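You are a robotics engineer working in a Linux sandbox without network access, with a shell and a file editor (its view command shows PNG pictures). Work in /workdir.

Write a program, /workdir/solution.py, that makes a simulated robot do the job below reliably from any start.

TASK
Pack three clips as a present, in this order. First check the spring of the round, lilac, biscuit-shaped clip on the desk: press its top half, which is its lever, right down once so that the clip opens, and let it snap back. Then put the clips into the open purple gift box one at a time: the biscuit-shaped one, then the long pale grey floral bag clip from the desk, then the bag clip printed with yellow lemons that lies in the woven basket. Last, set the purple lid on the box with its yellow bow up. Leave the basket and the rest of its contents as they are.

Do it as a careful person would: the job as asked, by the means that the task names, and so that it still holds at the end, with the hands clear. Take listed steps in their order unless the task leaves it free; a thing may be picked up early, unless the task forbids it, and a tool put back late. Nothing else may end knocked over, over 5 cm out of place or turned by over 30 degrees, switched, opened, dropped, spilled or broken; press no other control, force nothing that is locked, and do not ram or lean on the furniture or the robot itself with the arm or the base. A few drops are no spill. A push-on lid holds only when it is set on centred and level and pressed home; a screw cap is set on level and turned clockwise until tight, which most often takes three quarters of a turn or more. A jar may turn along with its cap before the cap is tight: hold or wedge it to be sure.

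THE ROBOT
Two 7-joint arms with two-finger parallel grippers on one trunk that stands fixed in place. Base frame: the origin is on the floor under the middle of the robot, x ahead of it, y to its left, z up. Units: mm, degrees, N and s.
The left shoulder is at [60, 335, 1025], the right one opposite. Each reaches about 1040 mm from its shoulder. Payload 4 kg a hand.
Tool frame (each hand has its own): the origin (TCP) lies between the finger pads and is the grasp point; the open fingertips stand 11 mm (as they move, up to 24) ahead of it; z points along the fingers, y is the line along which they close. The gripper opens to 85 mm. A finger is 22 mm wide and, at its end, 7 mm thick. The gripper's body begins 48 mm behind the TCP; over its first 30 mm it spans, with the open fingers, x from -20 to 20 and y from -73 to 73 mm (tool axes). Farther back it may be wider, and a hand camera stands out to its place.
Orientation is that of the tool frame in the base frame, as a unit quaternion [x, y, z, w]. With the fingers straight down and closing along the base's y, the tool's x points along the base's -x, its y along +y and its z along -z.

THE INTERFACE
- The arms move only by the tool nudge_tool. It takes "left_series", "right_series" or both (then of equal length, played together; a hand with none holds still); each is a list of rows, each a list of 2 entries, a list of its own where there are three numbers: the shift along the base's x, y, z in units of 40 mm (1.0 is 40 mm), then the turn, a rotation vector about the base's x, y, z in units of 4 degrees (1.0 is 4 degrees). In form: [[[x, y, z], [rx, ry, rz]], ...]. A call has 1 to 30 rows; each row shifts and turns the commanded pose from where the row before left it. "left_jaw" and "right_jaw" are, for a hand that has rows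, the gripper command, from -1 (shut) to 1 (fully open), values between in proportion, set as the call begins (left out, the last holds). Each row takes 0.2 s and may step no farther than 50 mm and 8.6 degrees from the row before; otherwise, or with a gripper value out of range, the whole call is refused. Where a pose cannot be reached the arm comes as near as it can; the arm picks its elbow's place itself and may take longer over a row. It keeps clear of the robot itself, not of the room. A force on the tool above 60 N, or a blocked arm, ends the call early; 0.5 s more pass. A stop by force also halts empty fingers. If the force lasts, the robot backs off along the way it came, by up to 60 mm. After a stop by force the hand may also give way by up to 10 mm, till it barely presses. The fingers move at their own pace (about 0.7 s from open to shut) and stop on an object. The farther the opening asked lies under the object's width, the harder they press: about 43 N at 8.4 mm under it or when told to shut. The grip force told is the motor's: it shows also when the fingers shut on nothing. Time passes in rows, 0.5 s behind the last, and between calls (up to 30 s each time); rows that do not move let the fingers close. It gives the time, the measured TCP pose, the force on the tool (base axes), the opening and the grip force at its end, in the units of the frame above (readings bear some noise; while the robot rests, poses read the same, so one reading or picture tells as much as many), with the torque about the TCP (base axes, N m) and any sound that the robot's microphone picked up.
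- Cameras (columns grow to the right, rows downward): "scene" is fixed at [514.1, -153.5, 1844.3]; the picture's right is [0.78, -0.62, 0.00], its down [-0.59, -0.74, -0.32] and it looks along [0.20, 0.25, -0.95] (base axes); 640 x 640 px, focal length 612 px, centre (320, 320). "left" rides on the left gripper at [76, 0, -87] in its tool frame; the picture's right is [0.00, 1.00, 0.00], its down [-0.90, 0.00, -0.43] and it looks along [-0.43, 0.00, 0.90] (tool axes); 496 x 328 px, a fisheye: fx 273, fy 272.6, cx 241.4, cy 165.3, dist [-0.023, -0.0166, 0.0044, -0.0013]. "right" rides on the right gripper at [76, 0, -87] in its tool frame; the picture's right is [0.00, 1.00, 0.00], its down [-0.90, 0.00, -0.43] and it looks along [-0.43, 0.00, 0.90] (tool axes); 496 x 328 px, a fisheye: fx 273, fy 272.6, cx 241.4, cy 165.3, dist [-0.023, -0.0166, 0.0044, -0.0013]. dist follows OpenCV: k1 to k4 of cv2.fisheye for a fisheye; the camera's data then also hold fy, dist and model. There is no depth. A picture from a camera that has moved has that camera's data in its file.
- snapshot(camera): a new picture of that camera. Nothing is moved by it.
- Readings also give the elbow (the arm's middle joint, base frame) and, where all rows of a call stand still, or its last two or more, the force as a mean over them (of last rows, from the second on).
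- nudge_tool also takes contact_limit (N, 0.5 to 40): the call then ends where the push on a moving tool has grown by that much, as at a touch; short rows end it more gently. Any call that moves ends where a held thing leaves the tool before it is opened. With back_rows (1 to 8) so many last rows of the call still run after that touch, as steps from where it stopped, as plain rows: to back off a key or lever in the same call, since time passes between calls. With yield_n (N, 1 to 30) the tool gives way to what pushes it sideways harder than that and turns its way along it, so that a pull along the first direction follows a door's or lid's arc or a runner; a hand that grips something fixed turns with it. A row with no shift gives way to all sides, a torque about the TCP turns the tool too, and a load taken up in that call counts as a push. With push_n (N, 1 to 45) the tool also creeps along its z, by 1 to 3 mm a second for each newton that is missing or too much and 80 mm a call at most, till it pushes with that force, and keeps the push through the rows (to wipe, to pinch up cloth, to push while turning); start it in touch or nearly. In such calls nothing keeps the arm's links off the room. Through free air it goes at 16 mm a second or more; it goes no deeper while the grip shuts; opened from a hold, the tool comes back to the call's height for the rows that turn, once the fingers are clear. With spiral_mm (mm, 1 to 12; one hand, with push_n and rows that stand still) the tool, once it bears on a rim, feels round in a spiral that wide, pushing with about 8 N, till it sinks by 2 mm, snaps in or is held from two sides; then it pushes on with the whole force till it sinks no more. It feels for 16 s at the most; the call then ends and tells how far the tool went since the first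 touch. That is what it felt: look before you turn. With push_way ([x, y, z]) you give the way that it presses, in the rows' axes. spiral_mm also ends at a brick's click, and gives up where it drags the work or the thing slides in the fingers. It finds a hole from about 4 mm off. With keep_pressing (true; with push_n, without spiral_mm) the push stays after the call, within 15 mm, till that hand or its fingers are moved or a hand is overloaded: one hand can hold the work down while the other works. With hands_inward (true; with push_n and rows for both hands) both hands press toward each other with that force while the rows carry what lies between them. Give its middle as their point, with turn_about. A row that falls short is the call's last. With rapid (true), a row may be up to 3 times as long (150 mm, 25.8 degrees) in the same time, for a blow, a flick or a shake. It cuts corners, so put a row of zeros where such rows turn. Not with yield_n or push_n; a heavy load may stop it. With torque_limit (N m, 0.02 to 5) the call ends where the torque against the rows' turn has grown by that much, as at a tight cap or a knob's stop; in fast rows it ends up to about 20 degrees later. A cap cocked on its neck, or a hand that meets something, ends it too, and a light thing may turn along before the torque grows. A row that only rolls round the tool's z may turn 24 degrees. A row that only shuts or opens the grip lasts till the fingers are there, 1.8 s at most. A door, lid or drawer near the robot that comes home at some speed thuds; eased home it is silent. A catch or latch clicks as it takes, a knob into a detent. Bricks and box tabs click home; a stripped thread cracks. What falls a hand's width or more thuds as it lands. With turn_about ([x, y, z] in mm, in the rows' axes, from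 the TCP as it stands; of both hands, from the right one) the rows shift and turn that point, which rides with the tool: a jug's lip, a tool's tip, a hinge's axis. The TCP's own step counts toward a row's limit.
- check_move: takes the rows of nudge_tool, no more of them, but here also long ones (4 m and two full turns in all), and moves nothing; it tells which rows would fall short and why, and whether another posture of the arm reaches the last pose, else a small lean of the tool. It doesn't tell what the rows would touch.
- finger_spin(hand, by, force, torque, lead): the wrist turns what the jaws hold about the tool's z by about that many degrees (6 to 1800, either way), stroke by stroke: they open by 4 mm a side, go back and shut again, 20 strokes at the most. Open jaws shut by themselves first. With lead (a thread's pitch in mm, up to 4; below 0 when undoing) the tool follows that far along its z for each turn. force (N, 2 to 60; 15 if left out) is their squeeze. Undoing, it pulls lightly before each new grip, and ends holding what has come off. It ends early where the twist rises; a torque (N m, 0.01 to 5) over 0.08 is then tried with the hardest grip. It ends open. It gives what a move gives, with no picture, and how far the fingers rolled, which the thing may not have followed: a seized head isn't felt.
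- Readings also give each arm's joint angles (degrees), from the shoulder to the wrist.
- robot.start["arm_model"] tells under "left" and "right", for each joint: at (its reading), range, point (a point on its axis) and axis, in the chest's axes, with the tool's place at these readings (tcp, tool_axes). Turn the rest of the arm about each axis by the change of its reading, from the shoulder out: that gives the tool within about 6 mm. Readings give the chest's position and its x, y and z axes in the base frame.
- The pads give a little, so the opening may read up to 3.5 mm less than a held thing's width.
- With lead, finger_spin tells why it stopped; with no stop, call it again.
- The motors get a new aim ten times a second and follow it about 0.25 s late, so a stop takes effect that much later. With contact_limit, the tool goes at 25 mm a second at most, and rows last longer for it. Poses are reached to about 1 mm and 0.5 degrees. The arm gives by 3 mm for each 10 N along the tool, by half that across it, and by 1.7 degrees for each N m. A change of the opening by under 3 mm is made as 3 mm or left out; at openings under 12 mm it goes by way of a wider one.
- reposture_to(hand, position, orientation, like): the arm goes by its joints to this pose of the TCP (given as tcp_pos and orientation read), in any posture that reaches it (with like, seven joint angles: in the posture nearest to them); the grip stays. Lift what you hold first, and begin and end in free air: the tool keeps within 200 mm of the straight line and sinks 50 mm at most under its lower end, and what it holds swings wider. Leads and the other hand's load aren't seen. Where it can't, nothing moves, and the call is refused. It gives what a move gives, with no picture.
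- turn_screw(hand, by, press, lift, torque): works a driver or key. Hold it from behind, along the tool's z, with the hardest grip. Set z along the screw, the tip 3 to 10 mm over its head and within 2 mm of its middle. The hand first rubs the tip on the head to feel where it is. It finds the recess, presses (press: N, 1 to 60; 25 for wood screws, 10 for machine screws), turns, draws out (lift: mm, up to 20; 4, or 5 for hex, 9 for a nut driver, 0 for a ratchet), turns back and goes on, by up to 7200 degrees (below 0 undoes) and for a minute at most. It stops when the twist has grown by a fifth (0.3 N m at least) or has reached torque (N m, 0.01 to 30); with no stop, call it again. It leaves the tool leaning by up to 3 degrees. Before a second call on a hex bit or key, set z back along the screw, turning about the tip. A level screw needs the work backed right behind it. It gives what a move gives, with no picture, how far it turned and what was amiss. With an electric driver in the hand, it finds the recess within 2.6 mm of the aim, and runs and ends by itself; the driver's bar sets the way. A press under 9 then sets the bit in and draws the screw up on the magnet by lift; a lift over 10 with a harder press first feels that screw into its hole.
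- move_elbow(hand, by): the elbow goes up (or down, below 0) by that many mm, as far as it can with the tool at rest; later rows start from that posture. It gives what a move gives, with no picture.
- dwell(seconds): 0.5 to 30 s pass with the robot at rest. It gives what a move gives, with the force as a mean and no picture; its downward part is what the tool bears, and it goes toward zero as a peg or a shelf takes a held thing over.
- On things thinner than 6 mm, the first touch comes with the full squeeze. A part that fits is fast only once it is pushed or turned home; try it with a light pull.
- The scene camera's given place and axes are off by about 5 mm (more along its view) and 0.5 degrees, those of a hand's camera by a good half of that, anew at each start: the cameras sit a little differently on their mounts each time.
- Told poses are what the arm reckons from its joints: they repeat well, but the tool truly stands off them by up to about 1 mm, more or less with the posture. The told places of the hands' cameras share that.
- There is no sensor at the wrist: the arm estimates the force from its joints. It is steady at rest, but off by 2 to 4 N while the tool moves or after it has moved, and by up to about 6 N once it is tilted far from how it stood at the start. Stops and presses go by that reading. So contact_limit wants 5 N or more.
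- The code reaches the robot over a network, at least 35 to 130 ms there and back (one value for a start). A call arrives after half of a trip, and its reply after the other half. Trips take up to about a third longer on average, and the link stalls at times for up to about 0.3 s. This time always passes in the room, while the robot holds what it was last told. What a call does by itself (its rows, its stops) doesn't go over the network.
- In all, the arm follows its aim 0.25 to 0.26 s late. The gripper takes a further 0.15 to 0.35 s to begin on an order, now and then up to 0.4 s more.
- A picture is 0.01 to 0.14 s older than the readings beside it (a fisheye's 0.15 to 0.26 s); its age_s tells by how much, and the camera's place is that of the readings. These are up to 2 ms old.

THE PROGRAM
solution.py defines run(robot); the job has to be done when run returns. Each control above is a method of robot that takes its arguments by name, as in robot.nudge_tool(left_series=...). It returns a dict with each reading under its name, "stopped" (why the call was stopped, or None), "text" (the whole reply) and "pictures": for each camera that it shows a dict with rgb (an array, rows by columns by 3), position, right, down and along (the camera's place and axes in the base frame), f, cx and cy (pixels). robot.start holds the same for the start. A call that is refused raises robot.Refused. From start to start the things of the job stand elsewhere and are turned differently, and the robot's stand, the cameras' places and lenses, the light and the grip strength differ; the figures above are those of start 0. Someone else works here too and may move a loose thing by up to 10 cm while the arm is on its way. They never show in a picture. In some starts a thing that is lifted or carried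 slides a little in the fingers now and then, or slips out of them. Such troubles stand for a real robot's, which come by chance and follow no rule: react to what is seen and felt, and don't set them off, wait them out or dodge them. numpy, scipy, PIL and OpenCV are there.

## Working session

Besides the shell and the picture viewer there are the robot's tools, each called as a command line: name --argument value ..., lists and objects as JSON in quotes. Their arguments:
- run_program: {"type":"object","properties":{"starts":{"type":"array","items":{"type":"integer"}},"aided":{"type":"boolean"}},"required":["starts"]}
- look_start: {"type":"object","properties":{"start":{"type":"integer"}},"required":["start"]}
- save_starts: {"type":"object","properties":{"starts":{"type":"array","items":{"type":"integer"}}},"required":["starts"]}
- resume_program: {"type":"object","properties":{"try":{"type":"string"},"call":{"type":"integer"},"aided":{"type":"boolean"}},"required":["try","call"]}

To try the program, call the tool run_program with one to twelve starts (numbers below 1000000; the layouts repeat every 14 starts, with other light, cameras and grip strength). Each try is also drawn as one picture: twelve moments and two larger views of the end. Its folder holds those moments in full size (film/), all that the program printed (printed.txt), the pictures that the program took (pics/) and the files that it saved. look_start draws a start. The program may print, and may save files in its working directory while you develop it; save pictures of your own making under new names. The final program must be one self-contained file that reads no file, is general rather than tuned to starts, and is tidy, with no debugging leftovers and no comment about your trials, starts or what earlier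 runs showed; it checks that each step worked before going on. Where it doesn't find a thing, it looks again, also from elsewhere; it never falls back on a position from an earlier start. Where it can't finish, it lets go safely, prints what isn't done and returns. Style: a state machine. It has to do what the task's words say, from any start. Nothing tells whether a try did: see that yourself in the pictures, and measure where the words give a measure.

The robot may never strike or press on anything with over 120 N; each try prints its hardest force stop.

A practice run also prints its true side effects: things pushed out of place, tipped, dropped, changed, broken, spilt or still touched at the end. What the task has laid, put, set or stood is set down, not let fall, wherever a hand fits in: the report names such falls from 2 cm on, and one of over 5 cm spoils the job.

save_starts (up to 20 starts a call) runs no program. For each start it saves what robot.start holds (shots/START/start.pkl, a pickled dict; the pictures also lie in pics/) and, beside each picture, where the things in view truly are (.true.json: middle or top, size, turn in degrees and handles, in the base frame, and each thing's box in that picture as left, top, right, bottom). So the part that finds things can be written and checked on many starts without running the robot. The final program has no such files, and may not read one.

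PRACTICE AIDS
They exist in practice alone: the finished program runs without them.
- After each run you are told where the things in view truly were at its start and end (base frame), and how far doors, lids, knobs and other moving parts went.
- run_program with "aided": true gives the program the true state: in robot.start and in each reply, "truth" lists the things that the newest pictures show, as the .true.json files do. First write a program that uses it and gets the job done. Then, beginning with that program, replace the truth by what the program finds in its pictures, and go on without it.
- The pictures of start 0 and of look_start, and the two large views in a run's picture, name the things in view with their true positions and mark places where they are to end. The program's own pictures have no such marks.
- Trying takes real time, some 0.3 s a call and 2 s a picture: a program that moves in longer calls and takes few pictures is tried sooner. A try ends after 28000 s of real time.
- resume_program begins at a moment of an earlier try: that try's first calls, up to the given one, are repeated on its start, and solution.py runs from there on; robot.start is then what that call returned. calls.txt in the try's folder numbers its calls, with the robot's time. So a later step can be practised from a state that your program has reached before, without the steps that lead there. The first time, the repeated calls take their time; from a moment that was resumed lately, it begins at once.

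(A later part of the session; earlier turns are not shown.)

```bash
cd /workdir && cat src/d_arms.py src/e_vision.py
```

```text
# ---------------------------------------------------------------- motion

class Setback(Exception):
    """A step did not go as planned, and may be tried again."""
    weight = 1


class GraveSetback(Setback):
    """A setback that is worth only a few more tries."""
    weight = 5


class Arms:
    """Moves the two hands along paths that stay in reach, and keeps their latest readings."""

    def __init__(self, robot):
        self.robot = robot
        self.reading = robot.start
        self.working = HANDS[0]

    def pose(self, hand):
        axes = Rotation.from_quat(self.reading[hand + '_orientation']).as_matrix()
        return Pose(np.array(self.reading[hand + '_tcp_pos'], float), axes)

    def gap(self, hand):
        return float(self.reading[hand + '_finger_gap'])

    def squeezes(self, hand):
        return self.reading[hand + '_grasp_force'] > 5

    def heard_something(self):
        return 'heard:' in self.reading['text']

    def upward_force(self, hand):
        return float(self.reading[hand + '_contact_force'][2])

    def path(self, hand, goals):
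        """Poses a row apart through the goals; the wrist never turns through its limit."""
        start = self.pose(hand)
        joint = self.reading[hand + '_joint angles'][6] * (-1 if hand == 'left' else 1)

        def coordinates(pose, near):
            heading, lean = split_lean(pose.axes)
            radial = bearing(pose.at - SHOULDER[hand])
            return np.r_[pose.at, lean, radial + near + wrap(heading - radial - near)]

        poses, here = [start], coordinates(start, joint)
        for goal in goals:
            there = coordinates(goal, 0)
            count = math.ceil(max(np.linalg.norm((there - here)[:3]) / ROW_MM,
                                  np.linalg.norm((there - here)[3:]) / ROW_DEGREES, 1))
            for point in np.linspace(here, there, count + 1)[1:]:
                axes = turn(point[3:6]) @ tool_axes(point[6])
                poses.append(lean_into_reach(hand, Pose(point[:3], axes)))
            here = there
        return poses

    @staticmethod
    def rows(poses):
        rows = []
        for before, after in zip(poses, poses[1:]):
            shift, swing = after.at - before.at, rotation_vector(after.axes @ before.axes.T)
            count = math.ceil(max(np.linalg.norm(shift) / 49, np.linalg.norm(swing) / 8.5, 1))
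            rows += [[(shift / count / 40).tolist(), (swing / count / 4).tolist()]] * count
        return rows

    def send(self, series, gaps=None, rest=1, **options):
        """Plays rows for one or both hands; gives the reason if the robot ended them early."""
        still = [[0.0] * 3, [0.0] * 3]
        length = max(map(len, series.values())) + rest
        series = {hand: rows + [still] * (length - len(rows)) for hand, rows in series.items()}
        for hand, gap in (gaps or {}).items():
            options[hand + '_jaw'] = float(np.clip(2 * gap / FULL_GAP - 1, -1, 1))
        for first in range(0, length, ROWS_PER_CALL):
            part = {hand + '_series': rows[first:first + ROWS_PER_CALL]
                    for hand, rows in series.items()}
            self.reading = self.robot.nudge_tool(**part, **options)
            if self.reading['stopped']:
                return str(self.reading['stopped'])
        return None

    def move(self, hand, *goals, gap=None):
        """Goes through free air."""
        poses = self.path(hand, goals)
        stop = self.send({hand: self.rows(poses)}, None if gap is None else {hand: gap})
        if stop:
            raise GraveSetback(f'the {hand} hand was stopped: {stop}')
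        if np.linalg.norm(self.pose(hand).at - poses[-1].at) > 3:
            self.send({hand: self.rows([self.pose(hand), poses[-1]])})
        if np.linalg.norm(self.pose(hand).at - poses[-1].at) > 8:
            raise Setback(f'the {hand} hand fell short')

    def waypoints(self, hand, goal, height):
        """Straight up, across above all things, and straight down to the goal."""
        start = self.pose(hand)
        points = [start.at_height(height)] if start.at[2] < height - 3 else []
        if goal.at[2] < height - 3:
            points.append(goal.at_height(height))
        return points + [goal]

    def travel(self, hand, goal, gap=None, height=TRAVEL_Z):
        self.move(hand, *self.waypoints(hand, goal, height), gap=gap)

    def rise(self, hand, height=TRAVEL_Z):
        if self.pose(hand).at[2] < height - 3:
            self.move(hand, self.pose(hand).at_height(height))

    def feel_to(self, hand, goal, limit=TOUCH):
        """Goes slowly until the goal or a touch; gives the height that is left."""
        stop = self.send({hand: self.rows(self.path(hand, [goal]))}, contact_limit=limit)
        left = float(self.pose(hand).at[2] - goal.at[2])
        return left, stop

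    def shift(self, hand, by, rest=1, **options):
        """Moves the aim by a vector, also while the hand bears on something."""
        start = self.pose(hand)
        return self.send({hand: self.rows([start, start.shifted(by)])}, rest=rest, **options)

    def settle(self, hand, goal, tolerance=0.8, tries=4):
        """Trims the pose in free air until it is read at the goal."""
        for _ in range(tries):
            now = self.pose(hand)
            off = np.linalg.norm(rotation_vector(goal.axes @ now.axes.T))
            if np.linalg.norm(now.at - goal.at) < tolerance and off < tolerance * 0.6:
                return
            self.send({hand: self.rows([now, goal])})

    def set_gap(self, hand, gap):
        self.send({hand: []}, {hand: gap}, rest=6)

    def let_go(self, hand):
        """Opens just enough to be free of a thing, and rises clear of it."""
        self.set_gap(hand, self.gap(hand) + 9)
        self.move(hand, self.pose(hand).shifted(UP * NEAR))
        self.rise(hand)

    def park(self, *hands):
        """Takes empty hands out of each other's way and out of the scene camera's view."""
        series = {}
        for hand in hands:
            place = Pose(PARKING[hand], tool_axes(0.0))
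            if np.linalg.norm(self.pose(hand).at - place.at) > 20:
                series[hand] = self.rows(self.path(hand, self.waypoints(hand, place, TRAVEL_Z)))
        if series and self.send(series):
            raise GraveSetback('a hand was stopped on the way back')
        for hand in hands:
            self.straighten(hand)

    def call(self, hand):
        """Gives the desk to one hand."""
        self.park(OTHER[hand])
        self.working = hand

    def straighten(self, hand):
        """Gives a parked arm its usual posture, far from the ends of its joints."""
        if np.abs(np.subtract(self.reading[hand + '_joint angles'], PARKED_JOINTS)).max() > 45:
            try:
                self.reading = self.robot.reposture_to(
                    hand=hand, position=self.reading[hand + '_tcp_pos'],
                    orientation=self.reading[hand + '_orientation'], like=PARKED_JOINTS)
            except self.robot.Refused as refusal:
                print(f'The {hand} arm keeps its posture: {refusal}')


# ---------------------------------------------------------------- vision

# Cues weigh the relative steps of red, green and blue across an edge, inside against outside.
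LIGHT = np.array([1.0, 1.0, 1.0]) / 3
PURPLE = np.array([0.3, -1.0, 0.7])
COOL = np.array([-1.0, 0.55, 0.45])
YELLOW = np.array([0.5, 0.5, -1.0])
DARK_LEVEL = 10.0


@dataclass(eq=False)
class Edge:
    """A line on a thing, in the thing's frame, with the colour step that shows it."""
    points: np.ndarray
    normals: np.ndarray
    cue: np.ndarray
    facing: int = 0     # seen only while its side faces the camera (1) or is turned away (-1)
    glare: float = 0    # how much a step to a brighter inside counts in place of the cue


def polyline(corners, step, cue, height, facing=0, glare=0):
    """An edge through corners that run anticlockwise round the inside."""
    corners = np.asarray(corners, float)
    along = np.r_[0, np.cumsum(np.linalg.norm(np.diff(corners, axis=0), axis=1))]
    marks = np.linspace(0, along[-1], round(along[-1] / step) + 1)
    ends = np.c_[np.interp(marks, along, corners[:, 0]), np.interp(marks, along, corners[:, 1])]
    middles, runs = (ends[1:] + ends[:-1]) / 2, np.diff(ends, axis=0)
    points = np.c_[middles, height(middles[:, 0]) if callable(height) else [height] * len(runs)]
    return Edge(points, direction(bearing(runs) - 90), cue, facing, glare)


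def lines(segments, *style):
    parts = [polyline(segment, *style) for segment in segments]
    return replace(parts[0], points=np.vstack([part.points for part in parts]),
                   normals=np.vstack([part.normals for part in parts]))


def square(half, corner):
    side = np.array([(half, corner - half, 0), (half, half - corner, 0)])
    return [(side @ turn_z(angle).T)[:, :2] for angle in (0, 90, 180, 270)]


def circle(radius):
    return radius * direction(np.arange(0, 361, 5.0))[:, :2]


def mirrored(half):
    """A closed outline from its half on the +y side, given from -x to +x."""
    return np.vstack([half[::-1], half[1:] * [1, -1]])


def bag_clip(outline_cue, hole_cue):
    hole = np.array([(8, 0), (10.5, 3), (16, 5.4), (21, 6.5), (25, 5), (27.3, 2.5), (28, 0)])
    return [polyline(mirrored(CLIP_SIDE), 3, outline_cue, lambda x: clip_top(GREY, x) - 2),
            polyline(mirrored(hole), 3, hole_cue, lambda x: clip_top(GREY, x) - 3)]


def box_rim(half_width, gain):
    """Both flanks of the thin purple line round the box's mouth."""
    inner, outer = (square(BOX_HALF - 0.4 + side * half_width, 4) for side in (-1, 1))
    return [lines(inner, 4, gain * (0.05 * LIGHT - PURPLE), BOX_HEIGHT),
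            lines(outer, 4, gain * PURPLE, BOX_HEIGHT, -1)]


RIBBON = [[(side * RIBBON_HALF, side * near), (side * RIBBON_HALF, side * far)]
          for side in (1, -1) for near, far in ((-63, -16), (16, 63))]
LEMON_SPOTS = [(-32.5, -1), (-29, -4), (-29, 8.5), (-22.5, -11), (-19, 11.5), (-14.5, 4),
               (-14.5, -5), (-8, 0), (-5.5, 10), (-4, -2.5), (2, -10.5), (4, 13), (8.5, -14),
               (22, -14), (29, -12), (35.5, 1.5)]
BASKET_FRONT = np.array([basket_radius(angle) * direction(angle) for angle in range(70, 300, 5)])
EDGES = {
    BOX: box_rim(1.1, 12),
    LID: [lines(square(68.5, 8), 4, 3 * PURPLE, LID_HEIGHT - 1, -1, 2),
          lines(RIBBON, 4, -2.5 * PURPLE, LID_HEIGHT),
          lines(square(LID_HALF, 8), 4, 3 * PURPLE, 0.5, 1)],
    BISCUIT: [polyline(circle(21.2), 2.5, 2.5 * LIGHT + 4 * PURPLE,
                       lambda x: clip_top(BISCUIT, x) - 1)],
    GREY: bag_clip(3 * LIGHT + 4 * COOL, -3 * LIGHT),
    LEMON: bag_clip(8 * COOL, -3 * LIGHT) + [lines([circle(2.4) + spot for spot in LEMON_SPOTS], 2.5,
                                                   3 * YELLOW, lambda x: clip_top(LEMON, x) - 1)],
    LEVER: [polyline(circle(21.0), 2, 2.5 * LIGHT + 2 * PURPLE, 0.0)],
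    BASKET: [polyline(BASKET_FRONT[:, :2], 8, -6 * COOL + LIGHT, BASKET_RIM - 9)],
}
BLURRED_EDGES = {**EDGES, BOX: box_rim(3.0, 25)}
SYMMETRY = {BOX: 90, LID: 180}
MAP_CELL = {BOX: 2.5, LID: 3.0, BASKET: 6.0, BISCUIT: 1.5, GREY: 1.5, LEMON: 1.5}
MOUNT_ERROR = (2.2, 2.2, 5.5, 0.22, 0.22, 0.25)


def blur(image, sigma):
    return cv2.GaussianBlur(image.astype(np.float32), (0, 0), sigma)


class Mount:
    """What is known about how far a camera sits off its told place."""

    def __init__(self):
        self.offset = np.zeros(6)
        self.information = np.diag(1 / np.square(MOUNT_ERROR))


class View:
    """A picture with its camera."""

    def __init__(self, picture, mount):
        axes = np.column_stack([picture['right'], picture['down'], picture['along']])
        self.told = Pose(np.array(picture['position'], float), Rotation.from_matrix(axes).as_matrix())
        self.mount = mount
        self.focal = np.array([picture['f'], picture.get('fy', picture['f'])], float)
        self.centre = np.array([picture['cx'], picture['cy']], float)
        self.lens = picture['dist'] if picture.get('model') == 'fisheye' else None
        self.rgb = blur(picture['rgb'], 0.6) + DARK_LEVEL
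        self.free = np.zeros(self.rgb.shape[:2], np.uint8)
        self.free[3:-3, 3:-3] = 1

    @property
    def camera(self):
        return self.told.nudged(self.mount.offset)

    def project(self, points, camera=None):
        local = (camera or self.camera).local(points)
        if self.lens is None:
            return self.centre + self.focal * local[..., :2] / np.maximum(local[..., 2:], 1)
        radius = np.linalg.norm(local[..., :2], axis=-1, keepdims=True) + 1e-9
        angle = np.minimum(np.arctan2(radius, local[..., 2:]), 1.4)
        bent = angle * np.polyval([*self.lens[::-1], 1], angle ** 2)
        return self.centre + self.focal * local[..., :2] * bent / radius

    def sample(self, image, pixels):
        flat = pixels.reshape(len(pixels), -1, 2).astype(np.float32)
        values = cv2.remap(image, flat[..., 0], flat[..., 1], cv2.INTER_LINEAR,
                           borderMode=cv2.BORDER_CONSTANT if image is self.free
                           else cv2.BORDER_REPLICATE)
        return values.reshape(pixels.shape[:-1] + image.shape[2:])

    def hide(self, points, margin=4):
        """Leaves out what lies behind the hull of the points."""
        hull = cv2.convexHull(np.round(self.project(points)).astype(np.int32))
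        cv2.fillConvexPoly(self.free, hull, 0)
        cv2.polylines(self.free, [hull], True, 0, 2 * margin)

    def hide_fingers(self, tool, gap):
        half, tip = gap / 2, fingertip(gap)
        pad = [(FINGER_HALF, y, z) for y in (half, half + FINGER_THICK) for z in (tip, tip - 38)]
        back = [(7, half + FINGER_THICK + 7, tip - 20), (7, half + 25, tip - 40), (7, half, tip - 40)]
        link = [(19, half - 3, tip - 40), (19, half + 22, tip - 38), (19, 8, -82), (19, 40, -82)]
        crank = [(14, half + 10, tip - 38), (14, half + 30, tip - 42),
                 (14, 66 + gap * 0.1, -62 - gap * 0.3), (14, 40, -90)]
        for part in (pad, pad[2:] + back, link, crank):
            for side in (1, -1):
                corners = np.array(part, float) * [1, side, 1]
                self.hide(tool.apply(np.vstack([corners, corners * [-1, 1, 1]])))


@dataclass(eq=False)
class Sighting:
    pose: Pose
    score: float    # how clearly the edges show, up to 1
    seen: float     # the share of the edges that was in view

    @property
    def clarity(self):
        return self.score * min(1.0, self.seen / 0.6)


def trace(view, camera, edges, pose, reach):
    """Finds each visible edge point in the picture, within `reach` pixels along its normal."""
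    points = pose.apply(np.vstack([edge.points for edge in edges]))
    normals = np.vstack([edge.normals for edge in edges]) @ pose.axes.T
    counts = [len(edge.points) for edge in edges]
    cues = np.repeat([edge.cue for edge in edges], counts, axis=0)
    facing, glare = np.repeat([(edge.facing, edge.glare) for edge in edges], counts, axis=0).T
    toward = camera.at - points
    turned = (toward * normals).sum(1) / np.linalg.norm(toward, axis=1)
    shown = (facing == 0) | (facing * turned > 0.02)
    pixels = view.project(points, camera)
    slopes = np.stack([view.project(points + step, camera) - pixels for step in np.eye(3)], -1)
    tangent = np.einsum('nij,nj->ni', slopes, np.cross(pose.axes[:, 2], normals))
    tangent /= np.linalg.norm(tangent, axis=1, keepdims=True) + 1e-9
    across = tangent[:, ::-1] * [1, -1]
    across *= np.sign(np.einsum('ni,nij,nj->n', across, slopes, normals))[:, None]
    offsets = np.arange(-reach - 2, reach + 2.1, 0.5)
    spots = pixels[:, None] + offsets[:, None] * across[:, None]
    profile = sum(view.sample(view.rgb, spots + side * tangent[:, None]) for side in (-1, 0, 1))
    steps = (profile[:, :-6] - profile[:, 6:]) / profile.mean(1, keepdims=True)
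    response = np.maximum(np.einsum('ntc,nc->nt', steps, cues), steps @ LIGHT * glare[:, None])
    response *= view.sample(view.free, spots[:, 3:-3])
    offsets, index = offsets[3:-3], np.arange(len(points))
    peak = 1 + np.argmax((response * (1 - 0.4 * (offsets / reach) ** 2))[:, 1:-1], axis=1)
    before, top, after = (response[index, peak + k] for k in (-1, 0, 1))
    fraction = np.clip((after - before) / np.maximum(2 * top - before - after, 1e-6) / 2, -1, 1)
    usable = shown & (view.sample(view.free, pixels[:, None])[:, 0] > 0)
    strength = np.tanh(np.maximum(top, 0))
    gradient = np.einsum('ni,nij->nj', across, slopes)
    found = (points, gradient, offsets[peak] + fraction / 2, strength)
    return [values[usable] for values in found], usable.sum() / max(shown.sum(), 1)


def leverage(frame, points, gradient):
    """How the edge points move in the picture as a frame is nudged."""
    torque = np.cross(points - frame.at, gradient) * math.pi / 180
    return np.hstack([gradient @ frame.axes, torque @ frame.axes])


# How far a pose may leave its first guess: x, y and z, then the turns about them.
LYING = (30, 30, 0.3, 0.1, 0.1, 30)
ARM_ERROR = (0.5, 0.5, 0.5, 0.08, 0.08, 0.08)


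def fit(name, pose, views, freedom=LYING, reaches=(9, 6, 4, 3, 2, 2), calibrate=False):
    """Moves a thing's edges onto those in the views, and with `calibrate` the camera too."""
    mount = views[0].mount
    prior = np.diag(1 / np.r_[freedom, MOUNT_ERROR, ARM_ERROR * len(views)] ** 2)
    prior[6:12, 6:12] = mount.information
    state = np.zeros((2 + len(views), 6))
    for reach in reaches:
        moved = pose.nudged(state[0])
        matrix, pull = prior.copy(), -prior @ state.ravel()
        evidence, shares = [], []
        for index, view in enumerate(views):
            camera = view.camera.nudged(state[1] + state[2 + index])
            (points, gradient, miss, strength), share = trace(view, camera, EDGES[name], moved, reach)
            rows = np.zeros((len(points),) + state.shape)
            rows[:, 0] = leverage(moved, points, gradient)
            rows[:, 1] = rows[:, 2 + index] = -leverage(camera, points, gradient)
            rows = rows.reshape(len(points), state.size)
            weight = strength ** 2 / (1 + (miss / (0.4 * reach)) ** 2)
            matrix += rows.T @ (rows * weight[:, None])
            pull += rows.T @ (weight * miss)
            evidence += list(strength * np.exp(-(miss / 1.5) ** 2 / 2))
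            shares.append(share)
        state += np.linalg.solve(matrix, pull).reshape(state.shape)
    sighting = Sighting(pose.nudged(state[0]), float(np.mean(evidence or [0])), max(shares))
    if calibrate and sighting.score > 0.5:
        mount.offset = mount.offset + state[1]
        mount.information = np.linalg.inv(np.linalg.inv(matrix)[6:12, 6:12])
    return sighting


def edge_map(view, edge, xs, ys, floor):
    """An edge's cue as a field of saturating gradients, seen from straight above."""
    plane = np.stack(np.broadcast_arrays(xs, ys[:, None], floor + edge.points[:, 2].mean()), -1)
    pixels = view.project(plane)
    pixels_per_cell = np.median(np.linalg.norm(np.diff(pixels, axis=0), axis=-1))
    rgb = blur(view.sample(blur(view.rgb, 0.4 * pixels_per_cell), pixels), 0.9)
    level = blur(rgb, 2.0)
    field = np.stack([(np.gradient(rgb, axis=axis) / level) @ (-3 * edge.cue) for axis in (1, 0)], -1)
    size = np.linalg.norm(field, axis=-1, keepdims=True)
    return (field * view.sample(view.free, pixels)[..., None] / (size + 0.5)).astype(np.float32)


def search(name, view, area, floor=DESK_Z, count=5):
    """The level poses within an area at which a thing's edges match best."""
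    cell, edges = MAP_CELL[name], [edge for edge in BLURRED_EDGES[name] if edge.facing <= 0]
    radius = max(np.linalg.norm(edge.points[:, :2], axis=1).max() for edge in edges)
    rim = math.ceil(radius / cell) + 1
    xs, ys = (np.arange(low - rim * cell, high + (rim + 1) * cell, cell) for low, high in area)
    field = np.dstack([edge_map(view, edge, xs, ys, floor) for edge in edges])
    yaws = [0] if name in (BISCUIT, BASKET) else np.arange(0, SYMMETRY.get(name, 360), 360 / rim / 2)
    best = np.full((len(ys) - 2 * rim, len(xs) - 2 * rim), -1, np.float32)
    best_yaw = np.zeros_like(best)
    for yaw in yaws:
        axes, kernel = turn_z(float(yaw)), np.zeros((2 * rim + 1,) * 2 + (len(edges), 2), np.float32)
        for index, edge in enumerate(edges):
            x, y, _ = np.round(edge.points @ axes.T / cell).astype(int).T + rim
            np.add.at(kernel, (y, x, index), (edge.normals @ axes.T)[:, :2])
        kernel = kernel.reshape(2 * rim + 1, 2 * rim + 1, -1) / sum(len(e.points) for e in edges)
        match = cv2.matchTemplate(field, kernel, cv2.TM_CCORR)
        best_yaw[match > best] = yaw
        best = np.maximum(best, match)
    found = []
    for _ in range(count):
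        _, score, _, (x, y) = cv2.minMaxLoc(best)
        if score < 0.1:
            break
        found.append(Sighting(Pose.flat(xs[x + rim], ys[y + rim], floor, best_yaw[y, x]), score, 1))
        cv2.circle(best, (x, y), rim // 2, -1, -1)
    return found


# The clarity from which a sighting is taken for the thing itself.
SURE = {BOX: 0.48, LID: 0.48, BISCUIT: 0.55, GREY: 0.58, LEMON: 0.45}
FALLEN = (30, 30, 12, 12, 12, 30)


def find(name, view, guess, span, freedom=LYING):
    """The clearest sighting of a thing at its guessed pose, or else within `span` of it."""
    area = [(middle - span, middle + span) for middle in guess.at[:2]]
    starts = [found.pose for found in search(name, view, area, guess.at[2], 3)]
    if name == BISCUIT:
        starts = [Pose(start.at, guess.axes) for start in starts]
        freedom = freedom[:3] + (0.1, 0.1, 0.1)
    if name == LID:
        starts += [start.nudged([0, 0, 0, 0, 0, 90]) for start in starts]
    reaches = (5, 4, 3, 2, 2) if name in CLIPS else (10, 7, 5, 4, 3, 2, 2)
    stayed, *moved = [fit(name, start, [view], freedom, reaches) for start in [guess] + starts]
    if name == BOX and is_lookalike(BOX, view, stayed.pose):
        stayed.score = 0.0
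    moved = [sighting for sighting in moved if sighting.clarity > stayed.clarity + 0.08
             and not is_lookalike(name, view, sighting.pose)]
    best = max(moved, key=lambda sighting: sighting.clarity, default=stayed)
    return replace(best, pose=turned_like(best.pose, guess, SYMMETRY.get(name, 360)))


def lever_of(views, biscuit):
    """The biscuit clip's top half as a free disc, and the bearing in which it rises."""
    start = Pose(biscuit.at + UP * LEVER_RESTING, np.eye(3))
    disc = fit(LEVER, start, views, (5, 5, 1.5, 12, 12, 0.01), (6, 4, 3, 2, 2, 2))
    return disc, float(bearing(-disc.pose.axes[:, 2]))


def lever_stayed_up(before, after, biscuit):
    """Whether two pictures show clearly that the lever's raised end has not come down."""
    discs = [lever_of([view], biscuit)[0] for view in (before, after)]
    slopes = [-math.degrees(disc.pose.axes[:, 2] @ biscuit.axes[:, 0]) for disc in discs]
    return min(disc.clarity for disc in discs) > 0.4 and slopes[0] - slopes[1] < 3


def patch(view, pose, half, height):
    """Points a millimetre apart on a square over a pose, their log colours and if they show."""
    span = np.arange(-half, half + 1.0)
    points = pose.apply(np.stack(np.broadcast_arrays(span, span[:, None], height), -1))
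    pixels = view.project(points)
    return points, np.log(view.sample(view.rgb, pixels)), view.sample(view.free, pixels) > 0


def is_lookalike(name, view, pose):
    """Tells the box from the lid, and the biscuit clip from rings and printed round things."""
    if name == BOX:
        _, colours, shown = patch(view, pose, 55, BOX_HEIGHT)
        return shown.sum() > 1000 and np.median(colours[shown] @ PURPLE) > 0.1
    if name == BISCUIT:
        _, colours, shown = patch(view, pose, 12, LEVER_RESTING)
        face = colours[shown]
        return (len(face) < 100 or np.std(face @ LIGHT) > 0.2
                or not -0.01 < np.median(face @ PURPLE) < 0.14)
    return False


def shows_in_box(name, view, box):
    """Looks for a clip's own marks on the box's floor: lilac, fine print or yellow spots."""
    points, colours, shown = patch(view, box, 58, 14.0)
    eye = view.camera.at
    at_rim = eye + (points - eye) * (eye[2] - box.at[2] - BOX_HEIGHT) / (eye[2] - points[..., 2:])
    shown &= np.abs(box.local(at_rim)[..., :2]).max(-1) < BOX_INNER - 4
    if shown.mean() < 0.3:
        return False
    purple, yellow, light = blur(colours @ PURPLE, 1.5), colours @ YELLOW, colours @ LIGHT
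    lilac = purple - np.median(purple[shown]) > 0.07
    if name == BISCUIT:
        return np.sum(lilac & shown) > 400
    if name == LEMON:
        return np.sum((blur(yellow, 1) - blur(yellow, 4) > 0.2) & shown) > 40
    dy, dx = np.gradient(blur(light, 1) - blur(light, 2.5))
    xx, yy, xy = blur(dx * dx, 3), blur(dy * dy, 3), blur(dx * dy, 3)
    speckle = np.sqrt(np.maximum((xx + yy) / 2 - np.hypot((xx - yy) / 2, xy), 0))
    return np.percentile(speckle[shown & (blur(lilac, 4) < 0.05)], 96) > 0.015
```

```bash
cd /workdir && cat src/f_eyes.py
```

```text
# ---------------------------------------------------------------- finding things

VIEW_HEIGHT = {BOX: 280.0, LID: 270.0, BISCUIT: 240.0, GREY: 240.0, LEMON: 240.0}
SWEEP = [(x, y) for x in (520, 780) for y in (-480, -240, 0, 240)]
STRAY = 130.0   # how far from its last known place a thing is looked for in a picture


class Eyes:
    """Takes the pictures, and keeps the latest known pose of each thing outside the box."""

    def __init__(self, robot, arms):
        self.robot, self.arms = robot, arms
        self.mounts = {camera: Mount() for camera in HANDS + ('scene',)}
        self.known = {}

    def others(self, name):
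        return {other: pose for other, pose in self.known.items() if other != name}

    def within(self, name, pose, margin=0.0):
        """Whether a pose is over the basket, the box or the lid."""
        if name not in self.known:
            return False
        local = self.known[name].local(pose.at)
        if name == BASKET:
            return np.linalg.norm(local[:2]) < basket_radius(bearing(local)) + margin
        return np.abs(local[:2]).max() < SIZE[name][0] + margin

    def grounded(self, name, pose):
        """The level pose on whatever lies under it."""
        z = DESK_Z
        if name in CLIPS and self.within(BASKET, pose):
            z += BASKET_FLOOR
        elif name in CLIPS and self.within(LID, pose):
            z += LID_HEIGHT
        elif name == LID and self.within(BOX, pose, LID_HALF):
            z += LID_SEAT
        return pose.level().at_height(z)

    def snap(self, camera, name=None):
        """A picture without the fingers and, when it is of a clip, without the box."""
        view = View(self.robot.snapshot(camera=camera)['pictures'][camera], self.mounts[camera])
        if camera in HANDS:
            view.hide_fingers(self.arms.pose(camera), self.arms.gap(camera))
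        if name in CLIPS and self.within(BOX, self.known[name], 150):
            view.hide(self.known[BOX].apply(block(BOX)))
        return view

    def look(self, hand, eye, target, name=None, swing=None):
        """A picture of a place from an empty hand, or None if the hand cannot take it."""
        tool = plan_view(hand, self.arms.pose(hand), eye, target, self.known, swing)
        if tool is None:
            return None
        self.arms.call(hand)
        self.arms.travel(hand, tool, gap=FULL_GAP)
        return self.snap(hand, name)

    def look_down(self, name, pose, first_hand=None):
        """A picture from straight above, by the given hand or else by the nearer."""
        def effort(hand):
            return (np.linalg.norm(pose.at - SHOULDER[hand]) - 120 * (hand == self.arms.working)
                    - 1000 * (hand == first_hand))

        for hand in sorted(HANDS, key=effort):
            view = self.look(hand, pose.at + UP * VIEW_HEIGHT[name], pose.at, name)
            if view:
                return view
        return None

    def candidates(self, name, view):
        """Where the scene camera may have a thing, the likeliest first."""
        ranked = []
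        for found in search(name, view, BASKET_AREA if name == BASKET else WORK_AREA, count=8):
            sighting = fit(name, found.pose, [view], reaches=(3, 2, 2))
            misplaced = (name not in (BASKET, LEMON) and self.within(BASKET, found.pose)
                         or name not in (BASKET, LID) and self.within(LID, found.pose))
            rank = found.score + sighting.score * sighting.seen - misplaced
            ranked.append((rank, self.grounded(name, sighting.pose)))
        return [pose for _, pose in sorted(ranked, key=lambda entry: -entry[0])]

    def survey(self):
        self.arms.park(*HANDS)
        view = self.snap('scene')
        for name in (BASKET, LID, BOX) + CLIPS:
            for pose in self.candidates(name, view)[:1]:
                self.known[name] = pose

    def guesses(self, name):
        """Places to look for a thing: where it was, where the scene camera has it, everywhere."""
        if name in self.known:
            yield self.grounded(name, self.known[name])
        self.arms.park(*HANDS)
        yield from self.candidates(name, self.snap('scene'))[:3]
        for x, y in SWEEP:
            yield self.grounded(name, Pose.flat(x, y, DESK_Z, 0))

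    def recognise(self, name, view, guess):
        """The pose of a thing near a guess, or None; a lid by the box may lie on it or lean."""
        if name == LID and self.within(BOX, guess, STRAY):
            sighting = max((find(LID, view, guess.at_height(DESK_Z + height), STRAY, FALLEN)
                            for height in (0, LID_SEAT / 2, LID_SEAT, BOX_HEIGHT)),
                           key=lambda sighting: sighting.clarity)
            if sighting.pose.at[2] < DESK_Z + 10 and sighting.pose.tilt < 4:
                sighting = fit(LID, sighting.pose.level().at_height(DESK_Z), [view])
            return sighting.pose if sighting.clarity >= SURE[LID] else None
        sighting = find(name, view, guess, STRAY)
        return self.grounded(name, sighting.pose) if sighting.clarity >= SURE[name] else None

    def locate(self, name, first_hand=None):
        """Measures a thing from straight above; gives that picture, or None if it is nowhere."""
        for guess in self.guesses(name):
            for _ in range(3):
                self.known[name] = guess
                view = self.look_down(name, guess, first_hand)
                pose = view and self.recognise(name, view, guess)
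                if not pose:
                    break
                if pose.distance(guess) < 30 and (name == LID or pose.at[2] == guess.at[2]):
                    self.known[name] = pose
                    return view
                guess = self.grounded(name, pose)
        self.known.pop(name, None)
        return None

    def confirm(self, name, view):
        """Trims a thing's known pose by a closer picture; it is a setback if it has left."""
        pose = self.known[name]
        sighting = find(name, view, pose, STRAY)
        if sighting.pose.distance(pose) > 6 and sighting.clarity >= SURE[name] - 0.1:
            self.known[name] = sighting.pose
            raise Setback(f'the {name} has been moved')
        if sighting.seen > 0.3 and sighting.score < 0.3:
            raise Setback(f'the {name} is no longer where it was')
        if sighting.seen > 0.3 and sighting.score > 0.45 and sighting.pose.distance(pose) <= 6:
            self.known[name] = sighting.pose
        return self.known[name]

    def calibrate(self, hand):
        """Learns how a hand's camera sits from three pictures of the box's rim."""
        views = []
        for swing, height in ((-80, 190), (0, 150), (80, 190)):
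            rim = self.known[BOX].at + UP * BOX_HEIGHT
            view = self.look(hand, rim + UP * height, rim, swing=swing)
            if view:
                views.append(view)
                pose = self.recognise(BOX, view, self.known[BOX])
                if not pose or pose.distance(self.known[BOX]) > 12:
                    raise Setback(f'the {BOX} has been moved')
        if views:
            box = fit(BOX, self.known[BOX], views, reaches=(12, 9, 6, 4, 3, 2, 2, 2), calibrate=True)
            if any(fit(BOX, box.pose, [view]).pose.distance(box.pose) > 2.5 for view in views):
                self.mounts[hand] = Mount()
                raise Setback(f'the pictures of the {BOX} disagree')
            self.known[BOX] = box.pose

    def find_lever(self):
        """Turns the biscuit clip's pose to its lever's raised end; tells whether that shows."""
        hand, biscuit, views = self.arms.working, self.known[BISCUIT], []
        outward = bearing(biscuit.at - SHOULDER[hand])
        for side in (-45, 45, 125, -125, 0, 180):
            eye = biscuit.at + UP * 185 + 140 * direction(outward + side)
            if sight_cost(eye, biscuit.at, self.others(BISCUIT)) > 0:
                continue
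            view = self.look(hand, eye, biscuit.at + UP * LEVER_RESTING, BISCUIT)
            if not view:
                continue
            self.confirm(BISCUIT, view)
            views.append(view)
            disc, tail = lever_of(views, biscuit)
            self.known[BISCUIT] = Pose.flat(*biscuit.at, tail)
            if len(views) > 1 and disc.score > 0.6 and disc.pose.tilt > 3.5:
                return True
        return False

    def snap_past(self, hand, name, held):
        """A picture without the thing in the hand."""
        view = self.snap(hand)
        view.hide((self.arms.pose(hand) @ held).apply(block(name)))
        return view

    def box_has_stayed(self, views, tolerance):
        """Looks for the box past a held thing, and follows it if it has been moved."""
        before = self.known[BOX]
        if not views:
            return False
        rough = max((find(BOX, view, before, STRAY) for view in views),
                    key=lambda sighting: sighting.clarity)
        sighting = fit(BOX, rough.pose, views)
        if sighting.score < 0.38 or sighting.seen < 0.2:
            return False
        stayed = (sighting.pose.distance(before) < tolerance
                  and abs(wrap(sighting.pose.yaw - before.yaw)) < tolerance * 0.6)
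        if not stayed:
            self.known[BOX] = sighting.pose
        return stayed
```

```bash
cd /workdir && cat src/g_job.py
```

```text
# ---------------------------------------------------------------- the job

class State(Enum):
    SURVEY = auto()
    CALIBRATE = auto()
    FIND = auto()
    PRESS = auto()
    PICK = auto()
    STOW = auto()
    CAP = auto()
    CHECK = auto()
    SET_DOWN = auto()
    RECOVER = auto()
    RETREAT = auto()
    END = auto()


STEPS = {LEVER: f"press the {BISCUIT}'s lever", **{clip: f'put the {clip} in the box' for clip in CLIPS},
         LID: 'set the lid on the box'}
MOST_SETBACKS = 14      # in one step
HARDEST_PRESS = 42.0
# Offsets in the box's frame at which a lid that catches on the rim is tried.
LID_PROBES = [(0, 0), (0, 0), (0, -2.5), (0, 2.5), (2.5, 0), (-2.5, 0), (2.5, -2.5), (-2.5, 2.5),
              (-2.5, -2.5), (2.5, 2.5)]


class Job:
    """The state machine: each state is a method that returns the next state."""

    def __init__(self, robot):
        self.robot = robot
        self.arms = Arms(robot)
        self.eyes = Eyes(robot, self.arms)
        self.known = self.eyes.known
        self.todo = list(STEPS)
        self.uncalibrated = list(reversed(HANDS))
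        self.packed = {}        # the clips in the box, in the box's frame
        self.vacated = []       # places on the desk that things were taken from
        self.turned = None      # the biscuit clip's pose when its lever was last measured
        self.grasp = None       # while a thing is held
        self.left_hand_at = None    # the thing's pose when it was let go or lost
        self.failed_grasps = []
        self.setbacks = self.setbacks_holding = self.catches = 0

    def run(self):
        state = State.SURVEY
        while state is not State.END:
            try:
                state = getattr(self, state.name.lower())()
            except (Setback, self.robot.Refused) as setback:
                print(f'Setback in {state.name}: {setback}')
                self.setbacks += getattr(setback, 'weight', 1)
                if state is State.RETREAT:
                    break
                state = State.RECOVER if self.setbacks <= MOST_SETBACKS else State.RETREAT
        for step in self.todo:
            print(f'Not done: {STEPS[step]}')

    @property
    def thing(self):
        return BISCUIT if self.todo[0] == LEVER else self.todo[0]

    @property
    def carry_height(self):
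        return LID_TRAVEL_Z if self.thing == LID else TRAVEL_Z

    def packed_poses(self):
        return {name: self.known[BOX] @ pose for name, pose in self.packed.items()}

    def step_done(self):
        print(f'Done: {STEPS[self.todo.pop(0)]}')
        self.left_hand_at, self.failed_grasps, self.setbacks = None, [], 0
        return State.FIND if self.todo else State.RETREAT

    def locate(self, name, first_hand=None):
        view = self.eyes.locate(name, first_hand)
        if not view:
            raise GraveSetback(f'the {name} is nowhere to be seen')
        return view

    def descend(self, hand, goal, slack=3.0):
        left, stop = self.arms.feel_to(hand, goal)
        if self.grasp:
            self.require_hold()
        if left > slack:
            raise Setback(f'the {hand} hand met something {left:.0f} mm early: {stop}')

    def require_hold(self):
        if not self.arms.squeezes(self.grasp.hand):
            raise Setback(f'the {self.thing} has slipped out')

    def note_release(self):
        pose = self.arms.pose(self.grasp.hand) @ self.grasp.held
        self.left_hand_at = self.known[self.thing] = pose
        self.grasp = None

    def release(self):
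        hand = self.grasp.hand
        self.note_release()
        self.arms.let_go(hand)

    def survey(self):
        self.eyes.survey()
        return State.CALIBRATE

    def calibrate(self):
        self.locate(BOX, self.uncalibrated[0])
        while self.uncalibrated:
            self.eyes.calibrate(self.uncalibrated[0])
            self.uncalibrated.pop(0)
        return State.FIND

    def find(self):
        name = self.thing
        if BOX not in self.known:
            self.locate(BOX)
        view = self.eyes.locate(name)
        if not view:
            if name in CLIPS and self.left_hand_at and self.eyes.within(BOX, self.left_hand_at):
                return self.clip_is_packed(self.left_hand_at)
            raise GraveSetback(f'the {name} is nowhere to be seen')
        if name == LID and self.lid_is_on():
            return self.step_done()
        if name == LID and not self.eyes.within(BOX, self.known[LID], LID_HALF):
            self.locate(BOX, self.arms.working)
        if name in CLIPS and self.eyes.within(BASKET, self.known[name]):
            self.known[BASKET] = fit(BASKET, self.known[BASKET], [view], (15, 15, 0.3, 0.1, 0.1, 3),
                                     (30, 20, 14, 9, 6, 4, 4)).pose
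        if name == BISCUIT:
            if self.turned and self.turned.distance(self.known[BISCUIT]) < 4:
                self.known[BISCUIT] = Pose(self.known[BISCUIT].at, self.turned.axes)
            elif self.eyes.find_lever():
                self.turned = self.known[BISCUIT]
            elif self.todo[0] == LEVER:
                raise Setback("the lever's raised end does not show")
        return State.PRESS if self.todo[0] == LEVER else State.PICK

    def press(self):
        biscuit = self.known[BISCUIT]
        plan = plan_press(biscuit, self.eyes.others(BISCUIT))
        if not plan:
            raise Setback('the lever is out of reach')
        hand, tool = plan
        on_lever = biscuit.inverse() @ tool
        self.arms.call(hand)
        self.arms.travel(hand, tool.at_height(TRAVEL_Z), gap=0)
        tool = self.eyes.confirm(BISCUIT, self.eyes.snap(hand, BISCUIT)) @ on_lever
        self.descend(hand, tool.shifted(UP * 14))
        self.arms.settle(hand, tool.shifted(UP * 14))
        before = self.eyes.snap(hand, BISCUIT)
        biscuit = self.eyes.confirm(BISCUIT, before)
        height, heard = self.push_down(hand, tool)
        after = self.eyes.snap(hand, BISCUIT)
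        self.arms.shift(hand, UP * 40)
        self.arms.rise(hand)
        if abs(height) > 3:
            raise Setback(f"the fingers ended {height:+.1f} mm from the lever's lowest place")
        if not heard and lever_stayed_up(before, after, biscuit):
            self.turned = None
            raise Setback('the clip did not open')
        return self.step_done()

    def push_down(self, hand, tool):
        """Presses until the lever is on its stop; gives the height there and if it was heard."""
        rest, height, heard = self.arms.upward_force(hand), np.inf, False
        for step in [16] + [3] * 8:
            self.arms.shift(hand, -UP * step, rest=2)
            heard |= self.arms.heard_something()
            before, height = height, self.arms.pose(hand).at[2] - tool.at[2]
            on_stop = before - height < 0.7 and height < 1.5
            if on_stop or height < -4 or self.arms.upward_force(hand) - rest > HARDEST_PRESS:
                break
        return height, heard

    def pick(self):
        name, pose = self.thing, self.known[self.thing]
        grasp = plan_transfer(name, pose, self.eyes.others(name), self.known[BOX],
                              self.packed_poses(), self.failed_grasps)
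        if not grasp:
            raise Setback(f'no hand can take the {name}')
        hand, on_thing = grasp.hand, pose.inverse() @ grasp.tool
        hover = max(TRAVEL_Z, grasp.tool.at[2] + 2 * NEAR)
        self.arms.call(hand)
        self.arms.travel(hand, grasp.tool.at_height(hover), gap=grasp.gap, height=hover)
        tool = self.eyes.confirm(name, self.eyes.snap(hand, name)) @ on_thing
        self.failed_grasps.append(tool)
        self.descend(hand, tool.shifted(UP * NEAR))
        tool = self.eyes.confirm(name, self.eyes.snap(hand, name)) @ on_thing
        self.arms.settle(hand, tool.shifted(UP * NEAR))
        self.descend(hand, tool, slack=20 if self.left_hand_at else 5)
        self.arms.set_gap(hand, grasp.width - 8)
        if not self.arms.squeezes(hand) or abs(self.arms.gap(hand) - grasp.width) > 7:
            raise Setback(f'the fingers did not close on the {name}')
        self.failed_grasps.pop()
        self.grasp, self.left_hand_at, self.setbacks_holding = replace(grasp, tool=tool), None, 0
        if pose.at[2] < DESK_Z + 2:
            self.vacated.append(pose)
        del self.known[name]
        self.arms.move(hand, tool.shifted(UP * NEAR))
        self.arms.rise(hand, self.carry_height)
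        self.require_hold()
        return State.CAP if name == LID else State.STOW

    def stow(self):
        name, hand, held = self.thing, self.grasp.hand, self.grasp.held
        placement = plan_stowing(name, hand, held, self.grasp.width, self.known[BOX],
                                 self.packed_poses())
        if not placement:
            return State.SET_DOWN
        self.arms.travel(hand, placement.tool.at_height(TRAVEL_Z + 10))
        if not self.eyes.box_has_stayed([self.eyes.snap_past(hand, name, held)], 4):
            self.arms.rise(hand, TRAVEL_Z + 100)
            self.eyes.box_has_stayed([self.eyes.snap_past(hand, name, held)], 4)
            raise Setback(f'the {BOX} is not where it was')
        self.descend(hand, placement.tool, slack=25)
        if not self.eyes.box_has_stayed([self.eyes.snap_past(hand, name, held)], 15):
            raise Setback(f'the {BOX} is not round the hand')
        self.release()
        return State.CHECK

    def cap(self):
        hand, box = self.grasp.hand, self.known[BOX]
        placement = plan_capping(hand, self.grasp.held, box)
        if not placement:
            return State.SET_DOWN
        if not self.eyes.box_has_stayed(self.views_past_lid(placement.tool), 4):
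            self.catches = 0
            raise Setback(f'the {BOX} is not where it was')
        over = UP * (LID_HEIGHT + 6)
        self.arms.travel(hand, placement.tool.shifted(over), height=LID_TRAVEL_Z)
        self.arms.settle(hand, placement.tool.shifted(over), 0.5)
        tool = self.arms.pose(hand)
        lid = fit(LID, tool @ self.grasp.held, [self.eyes.snap(hand)], (6, 6, 4, 5, 5, 6),
                  (20, 14, 9, 6, 4, 3, 2, 2))
        if lid.score > 0.4:
            self.grasp.held = tool.inverse() @ lid.pose
        probe = LID_PROBES[self.catches % len(LID_PROBES)]
        seated = turned_like(box, lid.pose, 90).nudged([0, 0, LID_SEAT, 0, 0, 0])
        tool = seated.shifted(box.axes[:, :2] @ probe) @ self.grasp.held.inverse()
        self.arms.move(hand, tool.shifted(over))
        self.arms.settle(hand, tool.shifted(over), 0.5)
        left, touched = self.arms.feel_to(hand, tool.shifted(-UP * 6), 10)
        self.require_hold()
        if left > 13 or not touched:
            self.catches += 1
            raise Setback('the lid caught on the rim' if touched else 'the lid met no box')
        self.release()
        return State.CHECK

    def views_past_lid(self, tool):
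        """Pictures of the box from both sides, since the lid hides what lies under the hand."""
        hand, views = self.grasp.hand, []
        side = 200 * tool.axes[:, 1] * np.sign(tool.axes[:, 1] @ (self.arms.pose(hand).at - tool.at))
        for goal in (tool.shifted(side), tool.shifted(-side)):
            goal = goal.at_height(LID_TRAVEL_Z + 25)
            if least_clearance((goal @ self.grasp.held).apply(block(LID)), self.known) > 20:
                self.arms.travel(hand, goal, height=LID_TRAVEL_Z)
                views.append(self.eyes.snap_past(hand, LID, self.grasp.held))
        return views

    def check(self):
        """Sees whether a thing that has left the hand is in its place."""
        name, guess = self.thing, self.left_hand_at
        if name == LID:
            return State.FIND
        self.known.pop(name, None)
        view = self.locate(BOX, self.arms.working)
        box = self.known[BOX]
        if self.eyes.within(BOX, guess, STRAY) and shows_in_box(name, view, box):
            lying = guess.level().at_height(box.at[2] + BOX_FLOOR + 4)
            sighting = find(name, view, lying, 70, (30, 30, 4, 8, 8, 30))
            clear = sighting.clarity > 0.42 and self.eyes.within(BOX, sighting.pose)
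            return self.clip_is_packed(sighting.pose if clear else guess)
        self.known[name] = guess
        return State.FIND

    def clip_is_packed(self, pose):
        box = self.known[BOX]
        height = np.clip(pose.at[2] - box.at[2] - 4, BOX_FLOOR, BOX_FLOOR + 6 * len(self.packed))
        self.packed[self.thing] = box.inverse() @ pose.level().at_height(box.at[2] + height)
        return self.step_done()

    def lid_is_on(self):
        lid, box = self.known[LID], self.known[BOX]
        return (lid.distance(box) < 8 and abs(lid.at[2] - box.at[2] - LID_SEAT) < 8 and lid.tilt < 4
                and abs(wrap(lid.yaw - box.yaw, 90)) < 5)

    def set_down(self):
        """Lays the held thing on the desk, to be taken anew by either hand."""
        hand = self.grasp.hand
        spots = self.vacated[-1:] if self.thing == LID else self.vacated
        placement = plan_setting_down(self.thing, hand, self.grasp.held, spots, self.known)
        tool = placement.tool if placement else self.grasp.tool
        self.arms.travel(hand, tool.shifted(UP * 2 * NEAR), height=self.carry_height)
        self.arms.feel_to(hand, tool)
        self.release()
        return State.CHECK

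    def recover(self):
        hand = self.arms.working
        if self.grasp and self.arms.squeezes(hand):
            self.arms.rise(hand, self.carry_height)
            self.setbacks_holding += 1
            if self.thing == LID:
                return State.CAP
            return State.STOW if self.setbacks_holding < 4 else State.SET_DOWN
        if self.grasp:
            self.note_release()
        if self.arms.pose(hand).at[2] < TRAVEL_Z - 3 or self.arms.squeezes(hand):
            self.arms.let_go(hand)
        if self.uncalibrated:
            return State.CALIBRATE if self.known else State.SURVEY
        return State.CHECK if self.left_hand_at else State.FIND

    def retreat(self):
        if self.grasp and self.arms.squeezes(self.grasp.hand):
            self.set_down()
        elif self.todo:
            self.arms.let_go(self.arms.working)
        self.arms.park(*HANDS)
        return State.END


def run(robot):
    Job(robot).run()
```

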